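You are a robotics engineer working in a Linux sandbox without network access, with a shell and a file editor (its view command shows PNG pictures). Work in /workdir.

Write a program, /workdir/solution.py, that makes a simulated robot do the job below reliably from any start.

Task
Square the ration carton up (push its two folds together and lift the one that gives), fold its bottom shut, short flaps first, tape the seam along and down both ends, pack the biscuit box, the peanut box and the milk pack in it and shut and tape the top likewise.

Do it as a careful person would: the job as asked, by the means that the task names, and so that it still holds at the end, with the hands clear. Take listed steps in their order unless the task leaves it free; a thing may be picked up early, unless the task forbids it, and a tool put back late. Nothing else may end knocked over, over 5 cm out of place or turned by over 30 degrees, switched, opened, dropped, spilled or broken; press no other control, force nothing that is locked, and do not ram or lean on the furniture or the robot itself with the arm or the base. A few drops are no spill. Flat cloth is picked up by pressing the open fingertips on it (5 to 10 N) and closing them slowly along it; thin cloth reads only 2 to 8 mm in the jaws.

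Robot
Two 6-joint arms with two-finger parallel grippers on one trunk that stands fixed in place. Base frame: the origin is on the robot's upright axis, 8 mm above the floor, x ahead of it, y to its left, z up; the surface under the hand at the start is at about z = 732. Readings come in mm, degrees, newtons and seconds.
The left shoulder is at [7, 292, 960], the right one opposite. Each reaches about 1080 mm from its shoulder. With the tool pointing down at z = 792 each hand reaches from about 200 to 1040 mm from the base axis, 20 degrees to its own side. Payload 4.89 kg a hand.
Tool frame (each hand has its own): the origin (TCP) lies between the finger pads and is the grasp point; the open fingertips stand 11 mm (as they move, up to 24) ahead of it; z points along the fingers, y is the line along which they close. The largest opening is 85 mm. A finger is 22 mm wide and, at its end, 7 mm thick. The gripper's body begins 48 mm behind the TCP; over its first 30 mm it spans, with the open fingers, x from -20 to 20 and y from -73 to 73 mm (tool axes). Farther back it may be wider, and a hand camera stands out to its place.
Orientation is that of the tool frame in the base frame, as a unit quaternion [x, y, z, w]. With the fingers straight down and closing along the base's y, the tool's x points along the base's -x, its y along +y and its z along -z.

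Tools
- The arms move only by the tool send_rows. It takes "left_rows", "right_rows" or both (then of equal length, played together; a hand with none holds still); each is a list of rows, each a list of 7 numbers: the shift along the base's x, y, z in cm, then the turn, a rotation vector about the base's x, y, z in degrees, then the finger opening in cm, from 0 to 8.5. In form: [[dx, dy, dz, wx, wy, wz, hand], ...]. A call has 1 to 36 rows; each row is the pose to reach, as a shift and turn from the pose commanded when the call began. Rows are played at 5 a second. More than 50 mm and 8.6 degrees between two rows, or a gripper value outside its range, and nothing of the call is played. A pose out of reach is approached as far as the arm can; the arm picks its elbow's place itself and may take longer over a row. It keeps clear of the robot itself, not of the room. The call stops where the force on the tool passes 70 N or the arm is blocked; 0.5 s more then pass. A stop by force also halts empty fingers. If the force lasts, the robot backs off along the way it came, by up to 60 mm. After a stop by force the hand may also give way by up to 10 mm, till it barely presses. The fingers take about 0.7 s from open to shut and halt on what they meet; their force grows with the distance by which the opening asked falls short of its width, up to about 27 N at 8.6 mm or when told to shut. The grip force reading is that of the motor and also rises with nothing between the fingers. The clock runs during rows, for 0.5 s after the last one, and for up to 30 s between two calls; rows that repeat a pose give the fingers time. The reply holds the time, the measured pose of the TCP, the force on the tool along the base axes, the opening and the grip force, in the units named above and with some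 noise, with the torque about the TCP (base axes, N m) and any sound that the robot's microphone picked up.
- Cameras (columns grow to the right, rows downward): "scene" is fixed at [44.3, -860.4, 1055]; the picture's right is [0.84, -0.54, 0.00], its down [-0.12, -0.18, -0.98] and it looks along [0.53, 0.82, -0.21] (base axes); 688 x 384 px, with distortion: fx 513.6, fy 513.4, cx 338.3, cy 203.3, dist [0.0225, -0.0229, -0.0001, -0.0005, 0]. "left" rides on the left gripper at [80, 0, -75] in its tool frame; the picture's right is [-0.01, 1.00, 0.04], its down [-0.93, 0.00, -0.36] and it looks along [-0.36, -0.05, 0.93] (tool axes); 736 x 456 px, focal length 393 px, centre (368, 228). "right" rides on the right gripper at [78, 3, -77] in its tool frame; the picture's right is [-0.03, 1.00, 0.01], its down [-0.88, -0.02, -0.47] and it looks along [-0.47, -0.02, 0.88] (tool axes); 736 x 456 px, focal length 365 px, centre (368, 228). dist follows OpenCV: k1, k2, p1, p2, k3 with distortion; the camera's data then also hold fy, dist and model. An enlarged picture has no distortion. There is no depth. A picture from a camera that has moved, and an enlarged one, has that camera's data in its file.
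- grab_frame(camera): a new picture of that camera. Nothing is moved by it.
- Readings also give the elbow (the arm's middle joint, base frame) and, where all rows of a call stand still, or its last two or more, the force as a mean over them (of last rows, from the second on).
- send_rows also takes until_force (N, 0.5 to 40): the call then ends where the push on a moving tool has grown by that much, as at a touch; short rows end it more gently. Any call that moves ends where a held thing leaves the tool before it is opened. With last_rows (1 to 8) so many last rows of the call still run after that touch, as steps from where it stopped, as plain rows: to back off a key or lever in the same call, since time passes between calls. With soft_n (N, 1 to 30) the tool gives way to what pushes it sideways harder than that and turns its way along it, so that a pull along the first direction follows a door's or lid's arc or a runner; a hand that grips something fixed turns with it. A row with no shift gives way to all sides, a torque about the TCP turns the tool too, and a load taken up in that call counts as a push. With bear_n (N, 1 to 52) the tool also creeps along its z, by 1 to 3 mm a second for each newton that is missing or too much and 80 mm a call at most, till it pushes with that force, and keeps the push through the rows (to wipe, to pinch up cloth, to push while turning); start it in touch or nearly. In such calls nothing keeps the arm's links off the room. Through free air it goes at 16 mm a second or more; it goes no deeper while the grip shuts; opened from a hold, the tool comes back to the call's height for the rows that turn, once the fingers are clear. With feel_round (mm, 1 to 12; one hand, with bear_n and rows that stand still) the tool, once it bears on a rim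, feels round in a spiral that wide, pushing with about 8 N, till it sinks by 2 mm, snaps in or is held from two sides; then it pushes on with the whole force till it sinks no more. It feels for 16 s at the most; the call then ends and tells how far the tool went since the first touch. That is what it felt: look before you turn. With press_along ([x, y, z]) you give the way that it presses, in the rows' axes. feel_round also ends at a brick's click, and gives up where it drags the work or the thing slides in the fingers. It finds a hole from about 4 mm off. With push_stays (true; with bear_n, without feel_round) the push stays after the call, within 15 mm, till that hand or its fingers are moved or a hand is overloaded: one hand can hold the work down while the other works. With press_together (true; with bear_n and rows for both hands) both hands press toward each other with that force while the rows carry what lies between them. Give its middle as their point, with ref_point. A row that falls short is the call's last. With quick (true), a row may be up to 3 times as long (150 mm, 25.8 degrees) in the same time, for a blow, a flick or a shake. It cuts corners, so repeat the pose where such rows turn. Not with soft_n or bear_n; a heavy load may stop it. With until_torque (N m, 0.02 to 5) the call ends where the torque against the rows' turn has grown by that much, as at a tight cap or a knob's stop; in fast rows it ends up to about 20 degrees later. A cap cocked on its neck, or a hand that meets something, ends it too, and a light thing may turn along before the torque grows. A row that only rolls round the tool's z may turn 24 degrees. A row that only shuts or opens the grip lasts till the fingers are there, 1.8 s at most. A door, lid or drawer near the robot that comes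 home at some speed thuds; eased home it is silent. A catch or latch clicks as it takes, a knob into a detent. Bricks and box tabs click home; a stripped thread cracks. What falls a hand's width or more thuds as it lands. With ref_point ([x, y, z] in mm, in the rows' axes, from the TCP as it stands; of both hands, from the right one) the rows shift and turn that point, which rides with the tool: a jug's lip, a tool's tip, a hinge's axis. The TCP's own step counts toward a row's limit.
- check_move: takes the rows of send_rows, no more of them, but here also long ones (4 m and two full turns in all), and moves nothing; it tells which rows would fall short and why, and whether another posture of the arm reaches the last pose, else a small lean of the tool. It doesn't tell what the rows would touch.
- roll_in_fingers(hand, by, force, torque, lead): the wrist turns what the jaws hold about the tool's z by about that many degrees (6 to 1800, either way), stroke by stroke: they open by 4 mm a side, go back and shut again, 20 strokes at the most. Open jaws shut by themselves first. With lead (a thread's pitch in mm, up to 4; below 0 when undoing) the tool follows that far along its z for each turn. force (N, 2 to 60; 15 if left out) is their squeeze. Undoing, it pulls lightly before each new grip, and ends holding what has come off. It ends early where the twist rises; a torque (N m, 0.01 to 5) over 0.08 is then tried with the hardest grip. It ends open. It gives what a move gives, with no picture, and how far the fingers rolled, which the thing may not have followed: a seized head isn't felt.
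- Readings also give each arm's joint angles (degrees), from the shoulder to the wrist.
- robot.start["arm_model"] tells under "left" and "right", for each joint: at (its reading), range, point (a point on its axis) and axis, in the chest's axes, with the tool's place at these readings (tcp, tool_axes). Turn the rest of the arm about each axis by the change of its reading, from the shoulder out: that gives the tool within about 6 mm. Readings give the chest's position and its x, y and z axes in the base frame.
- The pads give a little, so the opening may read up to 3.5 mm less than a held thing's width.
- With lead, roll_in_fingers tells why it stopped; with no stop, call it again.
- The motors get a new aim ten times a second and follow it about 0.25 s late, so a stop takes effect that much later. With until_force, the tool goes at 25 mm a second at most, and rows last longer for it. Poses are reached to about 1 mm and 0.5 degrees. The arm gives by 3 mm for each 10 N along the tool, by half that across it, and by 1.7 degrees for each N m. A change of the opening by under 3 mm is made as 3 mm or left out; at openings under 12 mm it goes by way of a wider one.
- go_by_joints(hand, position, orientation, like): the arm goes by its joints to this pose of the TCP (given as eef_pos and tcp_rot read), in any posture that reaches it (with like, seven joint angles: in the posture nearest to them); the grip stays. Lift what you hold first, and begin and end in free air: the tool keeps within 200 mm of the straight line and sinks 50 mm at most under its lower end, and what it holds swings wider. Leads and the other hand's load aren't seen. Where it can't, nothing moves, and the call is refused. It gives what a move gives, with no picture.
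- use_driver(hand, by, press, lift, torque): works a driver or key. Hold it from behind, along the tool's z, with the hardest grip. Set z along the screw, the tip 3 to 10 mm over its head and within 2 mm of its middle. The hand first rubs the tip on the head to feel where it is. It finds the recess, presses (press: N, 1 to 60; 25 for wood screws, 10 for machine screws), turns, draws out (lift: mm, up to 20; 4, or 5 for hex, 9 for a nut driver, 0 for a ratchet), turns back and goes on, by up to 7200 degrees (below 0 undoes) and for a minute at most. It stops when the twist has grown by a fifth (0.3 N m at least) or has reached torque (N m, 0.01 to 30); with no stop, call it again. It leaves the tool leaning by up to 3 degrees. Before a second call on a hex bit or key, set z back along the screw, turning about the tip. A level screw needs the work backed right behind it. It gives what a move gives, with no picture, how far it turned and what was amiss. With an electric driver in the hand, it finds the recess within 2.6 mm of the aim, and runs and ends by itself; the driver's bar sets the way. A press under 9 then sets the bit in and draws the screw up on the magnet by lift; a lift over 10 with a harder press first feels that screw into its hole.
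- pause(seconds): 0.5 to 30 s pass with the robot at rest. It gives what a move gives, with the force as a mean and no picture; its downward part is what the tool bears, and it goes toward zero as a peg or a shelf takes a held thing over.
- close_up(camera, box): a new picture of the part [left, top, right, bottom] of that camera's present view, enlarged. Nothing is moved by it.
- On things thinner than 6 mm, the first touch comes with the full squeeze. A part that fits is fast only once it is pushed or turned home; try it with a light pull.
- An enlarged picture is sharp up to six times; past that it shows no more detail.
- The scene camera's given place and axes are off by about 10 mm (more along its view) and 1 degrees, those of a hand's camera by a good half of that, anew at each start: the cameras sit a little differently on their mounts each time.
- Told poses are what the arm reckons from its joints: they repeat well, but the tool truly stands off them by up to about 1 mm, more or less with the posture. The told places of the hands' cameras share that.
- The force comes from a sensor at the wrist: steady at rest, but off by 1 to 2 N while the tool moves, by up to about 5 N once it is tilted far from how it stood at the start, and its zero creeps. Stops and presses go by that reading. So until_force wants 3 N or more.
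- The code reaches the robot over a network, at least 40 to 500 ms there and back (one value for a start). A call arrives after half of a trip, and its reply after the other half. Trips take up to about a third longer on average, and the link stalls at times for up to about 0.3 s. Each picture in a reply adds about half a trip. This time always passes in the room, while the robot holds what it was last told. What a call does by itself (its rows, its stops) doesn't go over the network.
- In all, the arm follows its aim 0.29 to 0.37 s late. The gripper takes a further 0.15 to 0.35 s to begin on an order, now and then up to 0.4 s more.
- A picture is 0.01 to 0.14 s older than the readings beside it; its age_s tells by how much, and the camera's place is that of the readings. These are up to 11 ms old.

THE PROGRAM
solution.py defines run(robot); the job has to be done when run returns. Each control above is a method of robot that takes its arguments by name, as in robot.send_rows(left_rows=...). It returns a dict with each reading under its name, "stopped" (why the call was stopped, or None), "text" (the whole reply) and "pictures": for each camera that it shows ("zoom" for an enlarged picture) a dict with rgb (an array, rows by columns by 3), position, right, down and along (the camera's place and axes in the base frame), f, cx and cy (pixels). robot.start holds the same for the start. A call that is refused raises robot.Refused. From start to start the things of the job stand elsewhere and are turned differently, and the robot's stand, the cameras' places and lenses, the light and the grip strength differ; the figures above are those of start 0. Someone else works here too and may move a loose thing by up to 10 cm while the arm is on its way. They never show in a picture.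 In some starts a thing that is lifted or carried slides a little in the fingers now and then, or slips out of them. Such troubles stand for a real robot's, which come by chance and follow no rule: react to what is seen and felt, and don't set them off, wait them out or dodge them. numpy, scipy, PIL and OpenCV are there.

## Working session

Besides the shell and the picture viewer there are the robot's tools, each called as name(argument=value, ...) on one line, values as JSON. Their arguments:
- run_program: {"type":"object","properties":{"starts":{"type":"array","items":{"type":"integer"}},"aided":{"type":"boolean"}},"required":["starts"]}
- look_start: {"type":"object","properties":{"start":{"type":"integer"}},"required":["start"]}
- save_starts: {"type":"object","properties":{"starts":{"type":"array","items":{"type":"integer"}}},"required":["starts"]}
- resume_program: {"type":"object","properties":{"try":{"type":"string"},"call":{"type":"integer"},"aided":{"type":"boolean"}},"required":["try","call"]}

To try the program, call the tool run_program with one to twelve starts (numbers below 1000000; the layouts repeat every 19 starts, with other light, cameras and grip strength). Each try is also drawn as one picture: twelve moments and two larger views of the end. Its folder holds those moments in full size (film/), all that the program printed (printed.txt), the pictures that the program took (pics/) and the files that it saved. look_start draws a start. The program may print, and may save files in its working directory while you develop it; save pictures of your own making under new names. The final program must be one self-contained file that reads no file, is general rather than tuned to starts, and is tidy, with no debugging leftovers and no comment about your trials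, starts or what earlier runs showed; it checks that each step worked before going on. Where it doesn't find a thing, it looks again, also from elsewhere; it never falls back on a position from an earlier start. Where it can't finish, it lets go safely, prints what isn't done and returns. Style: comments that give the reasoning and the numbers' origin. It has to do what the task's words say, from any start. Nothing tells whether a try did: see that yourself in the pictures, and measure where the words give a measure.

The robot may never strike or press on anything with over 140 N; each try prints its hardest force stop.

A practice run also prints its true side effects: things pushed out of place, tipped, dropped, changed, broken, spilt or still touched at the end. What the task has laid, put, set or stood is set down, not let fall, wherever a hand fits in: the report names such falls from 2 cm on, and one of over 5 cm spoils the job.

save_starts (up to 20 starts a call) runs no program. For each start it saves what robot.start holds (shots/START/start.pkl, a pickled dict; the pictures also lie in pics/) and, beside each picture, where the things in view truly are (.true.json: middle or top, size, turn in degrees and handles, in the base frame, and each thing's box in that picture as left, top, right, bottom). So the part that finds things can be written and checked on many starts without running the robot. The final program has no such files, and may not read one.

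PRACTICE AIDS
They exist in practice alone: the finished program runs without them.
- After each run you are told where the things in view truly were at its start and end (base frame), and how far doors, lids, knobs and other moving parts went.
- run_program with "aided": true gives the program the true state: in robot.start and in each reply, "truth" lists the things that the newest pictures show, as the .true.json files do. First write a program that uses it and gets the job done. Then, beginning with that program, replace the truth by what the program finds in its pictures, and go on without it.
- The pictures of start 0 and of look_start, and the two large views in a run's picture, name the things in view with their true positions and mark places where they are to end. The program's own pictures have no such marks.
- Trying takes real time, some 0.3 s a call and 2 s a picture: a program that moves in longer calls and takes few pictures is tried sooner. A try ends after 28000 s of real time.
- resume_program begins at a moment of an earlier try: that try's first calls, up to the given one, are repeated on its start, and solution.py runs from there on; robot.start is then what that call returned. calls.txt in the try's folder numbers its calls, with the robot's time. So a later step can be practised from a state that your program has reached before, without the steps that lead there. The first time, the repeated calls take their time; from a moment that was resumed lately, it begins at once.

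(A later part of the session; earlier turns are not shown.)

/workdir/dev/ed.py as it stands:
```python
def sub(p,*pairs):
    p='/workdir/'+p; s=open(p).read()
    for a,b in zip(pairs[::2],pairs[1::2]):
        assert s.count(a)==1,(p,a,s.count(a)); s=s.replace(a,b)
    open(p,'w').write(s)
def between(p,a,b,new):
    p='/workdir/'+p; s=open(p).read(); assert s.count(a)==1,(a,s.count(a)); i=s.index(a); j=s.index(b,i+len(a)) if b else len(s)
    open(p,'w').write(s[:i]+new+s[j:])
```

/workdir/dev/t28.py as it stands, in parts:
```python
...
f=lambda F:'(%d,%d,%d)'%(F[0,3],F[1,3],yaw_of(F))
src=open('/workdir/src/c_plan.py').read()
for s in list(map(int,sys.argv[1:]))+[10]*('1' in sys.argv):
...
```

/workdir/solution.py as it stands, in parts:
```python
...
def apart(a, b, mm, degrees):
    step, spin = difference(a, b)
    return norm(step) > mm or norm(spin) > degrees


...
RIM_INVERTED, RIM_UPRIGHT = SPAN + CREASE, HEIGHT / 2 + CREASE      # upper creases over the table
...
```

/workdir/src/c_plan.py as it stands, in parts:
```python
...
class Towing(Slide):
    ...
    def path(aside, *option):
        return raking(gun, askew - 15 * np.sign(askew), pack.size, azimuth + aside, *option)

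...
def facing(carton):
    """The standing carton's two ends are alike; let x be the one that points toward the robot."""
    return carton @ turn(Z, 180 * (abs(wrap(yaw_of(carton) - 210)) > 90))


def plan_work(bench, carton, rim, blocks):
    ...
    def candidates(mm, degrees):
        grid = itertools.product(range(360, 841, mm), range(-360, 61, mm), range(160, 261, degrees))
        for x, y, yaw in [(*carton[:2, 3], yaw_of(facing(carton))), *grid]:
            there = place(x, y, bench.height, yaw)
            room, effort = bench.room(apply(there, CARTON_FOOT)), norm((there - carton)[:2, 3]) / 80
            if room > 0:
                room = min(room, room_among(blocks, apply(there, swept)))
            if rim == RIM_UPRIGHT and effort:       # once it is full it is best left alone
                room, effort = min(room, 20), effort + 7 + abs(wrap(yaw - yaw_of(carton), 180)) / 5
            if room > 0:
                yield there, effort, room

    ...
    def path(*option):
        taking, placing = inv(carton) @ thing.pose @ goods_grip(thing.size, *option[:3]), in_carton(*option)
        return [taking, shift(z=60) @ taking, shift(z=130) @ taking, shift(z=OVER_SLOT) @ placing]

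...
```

```bash
cd /workdir && cat src/g_job.py
```

```text
# -------------------------------------------------------------------------------------- the job

SET_TIME = 10.0             # a crease held for that long keeps about 60 % of its bend
# Squeezes in mm that give some 10 N. Twice that crushes a box; under 5 N the jaws don't count it as held, and drive on.
SQUEEZE = {"biscuit box": 3.7, "peanut box": 3.7, "milk pack": 4.8}
TRIES = 4


class Job:
    def __init__(self, robot):
        self.hands = Hands(robot)
        self.scene = Scene(self.hands)
        self.steps = {"spread": SPREADING}
        self.bench = self.order = self.work_place = self.turning = None
        self.held = None            # the name of what a hand holds, that hand, and its path for putting it back
        self.gun_place = None       # where the gun lies between two uses
        self.gun_home = None        # where it belongs, if it had to be towed from there
        self.slots = {}             # where each of the goods that are not packed yet is to go
        self.strips = {RIM_INVERTED: 0, RIM_UPRIGHT: 0}

    def stages(self):
        return [("find the things", self.find_things),
                ("square the carton up", self.square_up),
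                ("stand it bottom up", self.stand_up),
                ("slide it to where there is room", lambda: self.slide_to_work(RIM_INVERTED)),
                ("fold the bottom's short flaps", lambda: self.fold_short(RIM_INVERTED)),
                ("fold the bottom's long flaps", lambda: self.fold_long(RIM_INVERTED)),
                ("tape the bottom", lambda: self.tape(RIM_INVERTED)),
                ("tip the carton onto its end", self.tip_over),
                ("set it upright", self.set_upright),
                ("slide it clear of the goods", self.assign_slots),
                ("open its top", self.spread),
                ("pack the biscuit box", lambda: self.pack("biscuit box")),
                ("pack the peanut box", lambda: self.pack("peanut box")),
                ("pack the milk pack", lambda: self.pack("milk pack")),
                ("slide the full carton to where there is room", lambda: self.slide_to_work(RIM_UPRIGHT)),
                ("fold the top's short flaps", lambda: self.fold_short(RIM_UPRIGHT)),
                ("fold the top's long flaps", lambda: self.fold_long(RIM_UPRIGHT)),
                ("tape the top", lambda: self.tape(RIM_UPRIGHT)),
                ("put the tape gun back", self.return_gun),
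                ("take the hands away", lambda: self.scene.travel(PARKED))]

    def persist(self, stage):
        """After a mishap, let go, put things in order and begin the stage anew."""
        for attempt in range(TRIES):
            try:
                if attempt and self.bench:
                    self.put_in_order()
                return stage()
            except Trouble as trouble:
                print(f"Letting go, because {trouble}.")
                self.let_go()
                if attempt == TRIES - 1:
                    raise

    def let_go(self):
        """Take the hands apart and up out of the work, and put back what is held."""
        hands, scene = self.hands, self.scene
        line = (hands.aim["right"] - hands.aim["left"])[:3, 3] * (1, 1, 0)
        parted = [shift(*side * line / norm(line)) @ hands.aim[hand] for hand, side in zip(HANDS, (-20, 20))]
        with contextlib.suppress(Trouble):
            if self.held and not len(hands.load[self.held[1]]):
                (name, hand, _), self.held = self.held, None
                scene.keep(name, place(*hands.aim[hand][:2, 3], scene.table, 0), scene.sizes[name])
                scene.fallen.add(name)
            for hand in HANDS:
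                if hands.width(hand) > hands.opening[hand] + 1 and not len(hands.load[hand]):
                    hands.grip(hand, hands.width(hand) + 16)
            if all(pose[2, 3] < scene.table + 220 for pose in parted):
                hands.move(HANDS, [parted], speed=60)
            for hand in HANDS:
                balls = hands.tool(hand)
                rise = scene.table + 2 * SPAN + 15 - (apply(hands.aim[hand], balls[:, :3])[:, 2] - balls[:, 3]).min()
                if rise > 0:
                    with contextlib.suppress(Trouble):
                        hands.move(hand, [shift(z=rise) @ hands.aim[hand]], speed=100)
            if self.held:
                self.put_back()
            scene.travel(PARKED)

    def put_in_order(self):
        scene = self.scene
        if self.held:
            self.put_back()
        scene.locate_carton()
        if "gun" in scene.fallen:   # it is heavy enough to have pushed the leaflet along
            scene.find_leaflet([], scene.pose["leaflet"][:3, 3] - 220 * X)
            scene.find_again("gun")
        if self.gun_place is not None and (scene.shapes["gun"] is not GUN or apart(scene.pose["gun"], self.gun_place, 30, 15)):
            self.fetch_gun()

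    @property
    def carton(self):
        return self.scene.pose["carton"]

    def way(self, step):
        return self.steps[step].best(self.carton, self.scene.obstacles("carton"))[1]

    def hover(self, name, goals, opening=SHUT):
        """Bring the hands to the poses that goals() gives for a thing, and see that it has stayed meanwhile."""
        scene, wanted = self.scene, 0.3 if name == "carton" else 0.5
        for _ in range(3):
            scene.travel(goals(), opening=opening)
            support, before = scene.still_there(name, [hand for hand, pose in goals().items() if pose is not PARKED[hand]]), scene.pose[name]
            if support > wanted:
                return
            scene.find_again(name)
            if apart(scene.pose[name], before, 20, 10):
                break
            wanted = support - 0.12     # it is there, and only shows poorly from so near
        raise Trouble(f"the {name} has moved")

    def hover_both(self, poses, opening=SHUT):
        self.hover("carton", lambda: dict(zip(HANDS, self.carton @ poses())), opening)

    def push_between(self):
        """How hard the hands press toward each other, but for the sensors' zero."""
        line = (self.hands.aim["right"] - self.hands.aim["left"])[:3, 3]
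        return (self.hands.force("right") - self.hands.force("left")) @ line / norm(line) / 2

    # Erecting

    def find_things(self):
        self.scene.survey()
        self.scene.locate_carton()
        self.bench = self.scene.bench()

    def drag_flat(self, route):
        hands = self.hands
        grip = plan_drag(route, self.scene.obstacles("carton"))
        self.hover_both(lambda: shift(z=70) @ grip)
        hands.move(HANDS, [self.carton @ shift(z=12) @ grip], speed=120)
        for hand, pose in zip(HANDS, self.carton @ shift(z=-8) @ grip):
            if not hands.touch(hand, pose):
                raise Trouble("the flat carton was not felt")
        pressed = inv(self.carton) @ shift(z=-2.5) @ np.array([hands.aim[hand] for hand in HANDS])
        hands.move(HANDS, [self.carton @ pressed], hold=1)
        hands.move(HANDS, [pose @ pressed for pose, in refine([[pose] for pose in route], 20, 4)], speed=100, hold=1)
        hands.move(HANDS, [route[-1] @ shift(z=50) @ pressed], speed=120)
        self.scene.keep_carton(FLAT, route[-1])
        self.scene.locate_carton()

    def square_up(self):
        hands = self.hands
        self.order = 1 if self.carton[1, 0] < 0 else -1
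        self.steps.update(erecting_steps(self.order))
        route = plan_erecting(self.bench, self.carton, self.order, self.scene.obstacles("carton"))[2]["slide"]
        if route:
            self.drag_flat(route)
        aside = shift(y=self.way("square")[0])
        self.hover_both(lambda: aside @ fold_grip(-14, 70)[::self.order])

        # The fingers' edges have to meet the folds to a millimetre, so each hand feels for the table.
        hands.move(HANDS, [self.carton @ aside @ fold_grip(-14, 8)[::self.order]], speed=100, hold=1)
        if not any([hands.touch(hand, shift(z=-22) @ hands.aim[hand]) for hand in HANDS]):
            raise Trouble("the table was not felt")
        felt = [apply(hands.pose(hand), [(PAD, 0, tip_ahead(SHUT))])[0, 2] for hand in HANDS]
        if np.ptp(felt) > 4.5 and max(felt) > self.scene.table + 4:
            raise Trouble("a finger came down on something")
        if np.ptp(felt) > 3:        # the lower one is beyond the table's edge
            felt = [max(felt)] * 2
        self.scene.set_table(np.mean(felt))
        self.bench.height = self.scene.table
        own = np.array([shift(z=height - np.mean(felt)) for height in felt])

        def go(path, **options):
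            hands.move(HANDS, own @ self.carton @ aside @ np.array(path)[:, ::self.order], **options)

        go([fold_grip(-14), fold_grip(-4)], speed=50, hold=1)
        zero = self.push_between()
        go([fold_grip(9)], speed=15, hold=1)
        if self.push_between() - zero < 8:
            raise Trouble("the folds were not felt")
        go([opened_to(angle) for angle in (5, 10, 20, 30, 40)], speed=80, hold=1)
        if self.push_between() - zero > 30:
            raise Trouble("the fold did not give")
        # Bent to 135 degrees, as far as they go, the creases spring back to square.
        go([opened_to(angle) for angle in (*range(50, 131, 10), 135)], speed=80, hold=2)
        hands.wait(SET_TIME)
        go([opened_to(angle) for angle in (125, 115, 105, 95, 88)] + off_folds(), speed=80)
        self.scene.keep_carton(TUBE, self.carton)
        self.scene.locate_carton(FLAT)
        if self.scene.shapes["carton"] is FLAT or abs(self.scene.sizes["carton"][0] - 90) > 12:
            raise Trouble("the carton did not stay square")

    # Moving the carton

    def roll(self, parts, outcome, goal):
        """One quarter turn between the two hands, from above the walls to above them again at the goal."""
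        hands, scene, before = self.hands, self.scene, self.scene.shapes["carton"]
        self.hover_both(lambda: parts[0][0], SQUEEZE_OPENING)
        way = np.array([blend(self.carton, goal, min(k / 9, 1)) for k in range(len(parts[2]))])[:, None]
        approach, squeeze, carry, leave = [frame @ np.array(part) for frame, part in zip((self.carton, self.carton, way, goal), parts)]
        hands.move(HANDS, approach, speed=120, hold=2)
        zero = self.push_between()
        line = (squeeze[0, 1] - squeeze[0, 0])[:3, 3]
        tighter = np.array([shift(*side * line / norm(line)) for side in (1.5, -1.5)])
        for _ in range(5):
            hands.move(HANDS, squeeze, speed=50, hold=2)
            if self.push_between() - zero > 10:
                break
            squeeze, carry = tighter @ squeeze, tighter @ carry
        else:
            raise Trouble("the carton was not felt between the hands")
        try:
            # Fingers that the load has pried apart count as losing their hold when they spring back, unless they are opening.
            hands.move(HANDS, carry, speed=150, hold=2, opening=SQUEEZE_OPENING + 4, carrying=True)
            hands.move(HANDS, leave, speed=60)
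        except Trouble:             # it may have fallen either way
            self.let_go()
        scene.keep_carton(outcome, goal)
        scene.locate_carton(before)
        if scene.shapes["carton"] is before:
            raise Trouble("the carton did not turn")

    def stand_up(self):
        parts = quarter_turn(END, TUBE_PROFILE, -1, *self.way("stand"))
        self.roll([np.array(part)[:, ::self.order] for part in parts], carton_shape(RIM_INVERTED, 0, 0), self.carton)

    def tip_over(self):
        self.steps["over"] = turning_step((0, 1), (1, -1))
        self.turning = self.way("over")
        self.roll(turn_over_parts(0, *self.turning), on_end_shape(self.turning[0]), self.work_place)

    def set_upright(self):
        self.steps["upright"] = turning_step([1], self.turning[:1])
        self.roll(turn_over_parts(1, *self.way("upright")), carton_shape(RIM_UPRIGHT, 0, 0), self.work_place)

    def pull(self, route, rim):
        """Slide the standing carton along a route by one of its upright flaps."""
        if not route:
            return
        hands, scene = self.hands, self.scene
        hand, pinch = plan_pinch(route, rim, scene.obstacles("carton"))
        self.hover("carton", lambda: {**PARKED, hand: self.carton @ shift(z=60) @ pinch}, 40)
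        hands.move(hand, [self.carton @ pinch], speed=100)
        hands.grip(hand, SHUT)
        if not 1.5 < hands.width(hand) < 8:
            raise Trouble("the flap was not gripped")
        # The table's drag skews an untaped carton; a few fading swings let it spring square again.
        turned = wrap(yaw_of(route[2]) - yaw_of(route[0]))
        swings = [route[-1] @ turn(Z, np.sign(turned) * angle) for angle in (12, -9, 6, -3, 0) if abs(turned) > 30]
        hands.move(hand, [pose @ pinch for pose, in refine([[pose] for pose in route + swings], 20, 8)], speed=90, hold=2)
        hands.grip(hand, 40)
        hands.move(hand, [route[-1] @ shift(z=60) @ pinch], speed=120)
        scene.keep_carton(scene.shapes["carton"], route[-1])
        scene.locate_carton()
        if apart(self.carton, route[-1], 25, 12):
            raise Trouble("the carton did not follow the hand")

    def slide_to_work(self, rim):
        scene = self.scene
        if rim == RIM_INVERTED:
            for name in FACES:
                scene.glance(name)
            self.ready_gun()
        room, _, ways = plan_work(self.bench, self.carton, rim, scene.obstacles("carton"))
        if room < -25:
            raise Trouble("there is no room to work on the carton")
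        self.pull(ways["slide"], rim)
        self.steps.update(closing_steps(rim))
        self.work_place, shape = facing(self.carton), scene.shapes["carton"]
        scene.keep_carton(shape, self.work_place, (scene.sizes["carton"][0], *shape.sizes[1:]))

    def filling_route(self, slots):
        goods = [(self.scene.blocks[name][0], end) for name, end in slots.items()]
        return plan_filling(self.bench, self.carton, goods, self.scene.obstacles("carton"))

    def assign_slots(self):
        """A box goes to each end, and the tall pack last between them."""
        choices = [dict(zip(GOODS, (end, -end, 0))) for end in (1, -1)]
        (_, route), self.slots = max(((self.filling_route(slots), slots) for slots in choices),
                                     key=lambda plan: plan[0][0] - 12 * bool(plan[0][1]))
        self.pull(route, RIM_UPRIGHT)

    # Folding

    def fold_short(self, rim):
        """Bent well past level, the short flaps stay down while the long ones come over them."""
        def at(angle):
            return np.array(short_flaps_at(rim, angle, *way))

        way = self.way("short")
        self.hover_both(lambda: shift(z=45) @ at(-15))
        self.hands.move(HANDS, [self.carton @ at(angle) for angle in (-15, *range(0, 141, 10), 147)], speed=60, hold=2)
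        self.hands.wait(SET_TIME)
        self.hands.move(HANDS, self.carton @ np.array([at(130), at(100), at(75), shift(z=90) @ at(75)]), speed=100)
< truncated lines 288-301 >
...rton(carton_shape(rim, 90, 52), self.carton)
        self.scene.locate_carton()

    def spread(self):
        """Bend the long flaps outward, to make room for the gripper and its camera."""
        def at(angle):
            return np.array(spread_at(angle, *way))

        way = self.way("spread")
        self.hover_both(lambda: shift(z=50) @ at(-25))
        self.hands.move(HANDS, [self.carton @ at(angle) for angle in (-25, *range(0, 91, 10))], speed=60, hold=2)
        self.hands.wait(SET_TIME)
        self.hands.move(HANDS, self.carton @ np.array([at(70), at(50), at(30), shift(z=60) @ at(30)]), speed=100)
        self.scene.keep_carton(carton_shape(RIM_UPRIGHT, 0, -52), self.carton)
        self.scene.locate_carton()

    # Handling the gun and the goods

    def take(self, name, hand, grip, width, margin, squeezes):
        """Grip a thing of that width. The fingers come open by a margin more, and shut to each of the
        squeezes less until they hold it with 5 N."""
        hands, scene = self.hands, self.scene
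        self.hover(name, lambda: {**PARKED, hand: shift(z=OVER[name == "gun"]) @ scene.pose[name] @ grip}, width + margin)
        if hands.move(hand, [scene.pose[name] @ grip], speed=25, hold=2, until_force=5):
            raise Trouble(f"the fingers came down on the {name}")
        for squeeze in squeezes:
            hands.grip(hand, max(width + 4, hands.opening[hand]))       # they make no step under 3 mm
            hands.grip(hand, width - squeeze)
            if hands.squeeze(hand) > 5:
                break
        if not hands.opening[hand] + 0.5 < hands.width(hand) or abs(hands.width(hand) - width) > 6:
            raise Trouble(f"the {name} was not gripped")
        del scene.blocks[name]

    def hold(self, name, hand, grip, balls, way_back):
        """Note what a hand holds. The grip and the balls are in the thing's frame; the way back ends just over the table."""
        self.held = (name, hand, way_back)
        self.hands.load[hand] = np.c_[apply(inv(grip), balls[:, :3]), balls[:, 3]]

    def release(self, margin):
        hand, self.held = self.held[1], None
        self.hands.load[hand] = NOTHING
        self.hands.grip(hand, self.hands.width(hand) + margin)

    def put_back(self):
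        hands, scene, (name, hand, path) = self.hands, self.scene, self.held
        scene.travel({**PARKED, hand: path[0]})
        with contextlib.suppress(OutOfReach):       # a little off its place it lies just as well
            hands.move(hand, path, speed=120, spin=30)
        with contextlib.suppress(OutOfReach):
            hands.touch(hand, shift(z=-40) @ path[-1], 7 if name == "gun" else 5)
        self.release(28 if name == "gun" else 18)
        scene.keep(name, self.gun_place.copy() if name == "gun" else scene.pose[name], scene.sizes[name])
        hands.move(hand, [shift(z=OVER[name == "gun"]) @ hands.aim[hand]], speed=120)

    def fetch_gun(self):
        """Bring a fallen gun back to its place and onto its plate. In a light grip on its butt it swings
        nose down, whichever side was up; a hard grip then keeps it so."""
        hands, scene, seen = self.hands, self.scene, self.scene.pose["gun"]
        lie = ON_ROLL if scene.shapes["gun"] is GUN_ON_ROLL else shift()
        hanging, hoisting, laying = plan_fetching(seen, lie, self.gun_place, scene.obstacles("gun"))
        self.take("gun", "right", inv(seen) @ hoisting[1], HANDLE_SIZE[1], 29, [2])
        self.hold("gun", "right", hanging, GUN_BALLS, laying)
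        hands.move("right", hoisting[2:], speed=80, hold=3)
        hands.grip("right", SHUT)
        scene.shapes["gun"] = GUN
        self.put_back()
        if not scene.locate("gun", self.gun_place):
            scene.fallen.add("gun")
            raise Trouble("the gun did not come to lie on its plate")

    def tow(self, route, grip):
        """Slide the lying gun along a route by its handle."""
        hands, scene = self.hands, self.scene
        self.take("gun", "right", grip, HANDLE_SIZE[1], 29, [HANDLE_SIZE[1]])
        scene.keep("gun", route[-1], scene.sizes["gun"])
        hands.move("right", [shift(z=1) @ pose @ grip for pose, in refine([[pose] for pose in route], 20, 8)], speed=80, spin=25, hold=2)
        hands.grip("right", HANDLE_SIZE[1] + 29)
        hands.move("right", [shift(z=OVER[1]) @ route[-1] @ grip], speed=120)
        scene.find_again("gun")
        if apart(scene.pose["gun"], route[-1], 25, 15):
            raise Trouble("the gun did not follow the hand")

    def rake(self):
        """Swing the butt of a gun that lies beyond the fingertips toward the arm, with the tall pack for a longer finger."""
        hands, scene, name = self.hands, self.scene, "milk pack"
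        if name not in scene.blocks:
            raise Trouble("the tape gun is out of reach")
        scene.find_again(name)
        grip, path, gun = plan_raking(scene.pose["gun"], scene.blocks[name][0], scene.obstacles("gun", name))
        self.pick_up(name, "right", grip)
        scene.travel({"right": path[0]})
        hands.move("right", path, speed=25, hold=2, until_force=6)
        hands.move("right", [shift(z=60) @ hands.aim["right"]], speed=80)
        scene.keep("gun", gun, scene.sizes["gun"])
        self.put_back()
        scene.find_again("gun")

    def ready_gun(self):
        """Tow a gun that lies too near to the arm or too far from it to where it can be picked up."""
        def plan():
            return plan_readying(scene.pose["gun"], scene.obstacles("gun"))

        scene = self.scene
        if gun_reach(scene.pose["gun"]) > 0:
            return
        if self.gun_home is None:
            self.gun_home = scene.pose["gun"]
        room, way = plan()
        if room < -8:
            self.rake()
            room, way = plan()
        if room < -8:
            raise Trouble("the tape gun is out of reach")
        self.gun_place = None
        self.tow(*way)

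    def return_gun(self):
        if self.gun_home is not None:
            self.gun_place = None
            self.scene.find_again("gun")
            route, grip = plan_returning(self.scene.pose["gun"], self.gun_home, self.scene.obstacles("gun"))
            if route:
                self.tow(route, grip)

    def pick_up(self, name, hand, grip):
        """Take one of the goods and lift it clear of the others."""
        size = self.scene.sizes[name]
        self.take(name, hand, grip, abs(grip[:2, 1]) @ size[:2], 16, (SQUEEZE[name], SQUEEZE[name] + 2.5))
        way_back = [shift(z=height) @ self.hands.aim[hand] for height in (130, 25)]
        self.hold(name, hand, grip, np.array([(x * size[0] / 3, 0, 25, 32) for x in (-1, 0, 1)]), way_back)
        self.hands.move(hand, way_back[:1], speed=120)

    def nudge(self, name):
        """Drag a box into the open under a fingertip; the pad holds it better than the table does."""
        hands, scene = self.hands, self.scene
        hand, on, route = plan_nudge(self.bench, scene.blocks[name][0], self.slots[name], self.carton, self.around(name))
        self.hover(name, lambda: {**PARKED, hand: shift(z=OVER[0]) @ route[0] @ on})
        hands.move(hand, [shift(z=15) @ route[0] @ on], speed=80)
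        if not hands.touch(hand, shift(z=-8) @ route[0] @ on):
            raise Trouble(f"the {name} was not felt")
        on = inv(route[0]) @ shift(z=-1) @ hands.aim[hand]
        hands.move(hand, [pose @ on for pose in route] + [shift(z=OVER[0]) @ route[-1] @ on], speed=50)
        scene.keep(name, route[-1], scene.sizes[name])

    def around(self, name):
        return self.scene.obstacles(name, "carton") + opened_carton(self.carton)

    def pack(self, name):
        def plan():
            scene.find_again(name)
            return plan_packing(scene.blocks[name][0], self.slots[name], self.carton, self.around(name))

        hands, scene = self.hands, self.scene
        if name in scene.fallen and scene.lies_in_carton(name):
            scene.fallen.remove(name)
            del self.slots[name], scene.blocks[name]
        if name not in self.slots:
            return
        # It may have come to lie under a flap or against a neighbour.
        room, hand, grip, placing = plan()
        if room < -4:
            self.pull(self.filling_route(self.slots)[1], RIM_UPRIGHT)
            room, hand, grip, placing = plan()
        if room < -4 and scene.sizes[name][2] < 60:
            self.nudge(name)
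            room, hand, grip, placing = plan()

        placing = self.carton @ placing
        self.pick_up(name, hand, grip)
        scene.travel({hand: shift(z=OVER_SLOT) @ placing})
        hands.move(hand, [shift(z=150) @ placing], speed=80)
        if hands.move(hand, [shift(z=32) @ placing], speed=25, until_force=4.5):
            raise Trouble(f"the {name} caught on its way in")
        if not hands.touch(hand, shift(z=-20) @ placing):
            raise Trouble(f"the {name} did not meet the carton's floor")
        self.release(18)
        del self.slots[name]
        hands.move(hand, [shift(z=OVER_SLOT) @ placing], speed=100)
        scene.locate_carton()

    # Taping

    def tape(self, rim):
        """A strip that was heard to unwind all along counts unless bare card is seen; a second one always does."""
        if not self.strips[rim]:
            self.lay_strip(rim)
        if self.strips[rim] < 2 and self.scene.looks_bare(rim):
            self.lay_strip(rim)

    def hold_gun(self, grip):
        way_back = shift(z=5) @ np.array(gun_raising(self.gun_place, grip, self.scene.obstacles())[::-1])
        self.hold("gun", "right", grip, GUN_BALLS, way_back)

    def lay_strip(self, rim):
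        hands, scene, grip = self.hands, self.scene, GUN_GRIP
        scene.find_again("gun")
        self.ready_gun()
        self.take("gun", "right", grip, HANDLE_SIZE[1], 29, [HANDLE_SIZE[1]])
        if self.gun_place is None:
            self.gun_place = scene.pose["gun"]
        self.hold_gun(grip)
        hands.move("right", gun_raising(scene.pose["gun"], grip, scene.obstacles()), spin=42)

        # The roller has to run within 10 mm of the seam, so the other camera sees how the gun sits now.
        way, yaw = self.way("tape start"), yaw_of(self.carton)
        scene.travel({**PARKED, "right": shift(z=30) @ self.carton @ tape_start(rim, way[-1])[0] @ grip})
        roll = apply(hands.pose("right") @ inv(grip), [(40, -20, 28)])[0]
        views = [scene.look(left=(roll, (yaw + side, 65, 290, yaw + side)))[0] for side in (-45, -5)]
        grip, support = fit_held_gun(views, hands.pose("right"), grip)
        if support < 0.25:
            raise Trouble("the gun does not sit right in the fingers")
        self.hold_gun(grip)

        unwound = all(self.run_tape(rim, grip, *way))
        self.strips[rim] += unwound
        self.put_back()
        scene.locate_carton()
        if not unwound:
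            raise Trouble("the tape did not unwind all along")

    def run_tape(self, rim, grip, along, azimuth, tilt, elevation):
        """Lay one strip up the far end, along the seam and down the near end, and cut it. Tells for each
        of the three whether tape was heard to unwind."""
        hands, scene, carton, top = self.hands, self.scene, self.carton, top_of(rim)
        ahead, width, heard = carton[:3, 0], hands.width("right"), []

        def at(*guns):
            return [carton @ gun @ grip for gun in guns]

        def onward(forward, up=0.0):
            return [shift(*forward * ahead + up * Z) @ hands.aim["right"]]

        def lean(end, zero, height, angle, force=ON_END):
            """Ask for more force on an end till enough is felt or the fingers yield, and tell how much that took."""
            for _ in range(4):
                hands.move("right", at(gun_on(end, height, angle, force)), speed=25, hold=3)
                felt = end * (hands.force("right") - zero) @ ahead
                if felt > (2.2 if hands.width("right") > width + 0.6 else 5.2):
                    return force
                force += min(ON_END - felt, 5)
            raise Trouble("the roller did not bear on the carton's end")

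        def check():
            if hands.width("right") > width + 4:
                raise Trouble("the roller caught on an edge")

        # The left hand holds both long flaps down, until enough tape is laid to do that.
        scene.travel({"left": carton @ straddle(rim, along, azimuth, tilt, -75)}, opening=OPEN)
        hands.move("left", [carton @ straddle(rim, along, azimuth, tilt, 12)], speed=60, hold=2)
        hands.move("right", at(*tape_start(rim, elevation)), speed=100, hold=3)
        hands.hear("rip")
        lean(-1, hands.force("right"), top - TAB, elevation)
        hands.move("right", onward(0, TAB - 4), speed=25)
        heard.append(hands.hear("rip") > 0)
        # Pressed down on the very edge the roller would slip back, so it clears that by a hair.
        hands.move("right", at(*[gun_at(x - END, top + z, elevation) for x, z in ((-2, 5), (0, 14), (6, 13), (13, 11))]),
                   speed=25, hold=2)
        check()
        hands.press("right", onward(0), ON_SEAM, -Z)
        hands.press("right", onward(HANDOVER + END - 13), ON_SEAM, -Z)
        check()

        hands.move("left", [carton @ straddle(rim, along, azimuth, tilt, -50)], speed=60)
        scene.keep_carton(carton_shape(rim, 90, 90), carton)
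        scene.travel({"left": PARKED["left"]})
        hands.press("right", onward(END - 13 - HANDOVER), ON_SEAM, -Z)
        hands.move("right", onward(22), speed=25)
        check()
        heard.append(hands.hear("rip") > 3)

        # The gun leans over for the near end only beyond the edge: leaning, it gives too much to get past it.
        along, tilt, low = self.way("tape end")
        hands.move("right", at(*[gun_at(AT_WALL + 6, top + 8, angle) for angle in np.linspace(elevation, low, 11)],
                               gun_at(AT_WALL + 6, top - 7, low)), speed=80)
        scene.travel({"left": carton @ steady(rim, along, tilt, -30)})
        hands.move("left", [carton @ steady(rim, along, tilt, 10)], speed=30, hold=3)
        zero = hands.force("right")
        force = lean(1, zero, top - 7, low)
        # The push fades as the roller runs down, so it bears harder as far as the blade allows.
        lean(1, zero, top - TAB, low, force + (4 if low < BLADE_CLEAR else 1))
        check()
        heard.append(hands.hear("rip") > 0)
        hands.move("right", at(*[gun_on(1, top - TAB, angle, 5) for angle in np.arange(low + 3, CUT + 1, 3)]), speed=60, hold=2)
        hands.move("right", at(*tape_end(rim)), speed=100)
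        hands.move("left", [carton @ steady(rim, along, tilt, -40)], speed=60)
        return heard


def run(robot):
    job = Job(robot)
    stages = job.stages()
    for number, (_, stage) in enumerate(stages):
        try:
            job.persist(stage)
        except Trouble:
            print("Not done:", "; ".join(name for name, _ in stages[number:]))
            return
```

```bash
cd /workdir && python3 - <<'E'
import sys; sys.path.insert(0,'dev')
from ed import *
sub('src/c_plan.py','''            if rim == RIM_UPRIGHT and effort:       # once it is full it is best left alone
''','''            if rim == RIM_UPRIGHT and apart(there, facing(carton), 1, 1):       # once it is full it is best left alone
''')
E
grep -n "def apart" -A6 src/*.py; dev/mk.sh; python3 -c "import ast;ast.parse(open('/workdir/solution.py').read())"
```

```text
src/a_geo.py:76:def apart(a, b, mm, degrees):
src/a_geo.py-77-    step, spin = difference(a, b)
src/a_geo.py-78-    return norm(step) > mm or norm(spin) > degrees
src/a_geo.py-79-
src/a_geo.py-80-
src/a_geo.py-81-def blend(a, b, part):
src/a_geo.py-82-    step, spin = difference(a, b)
```

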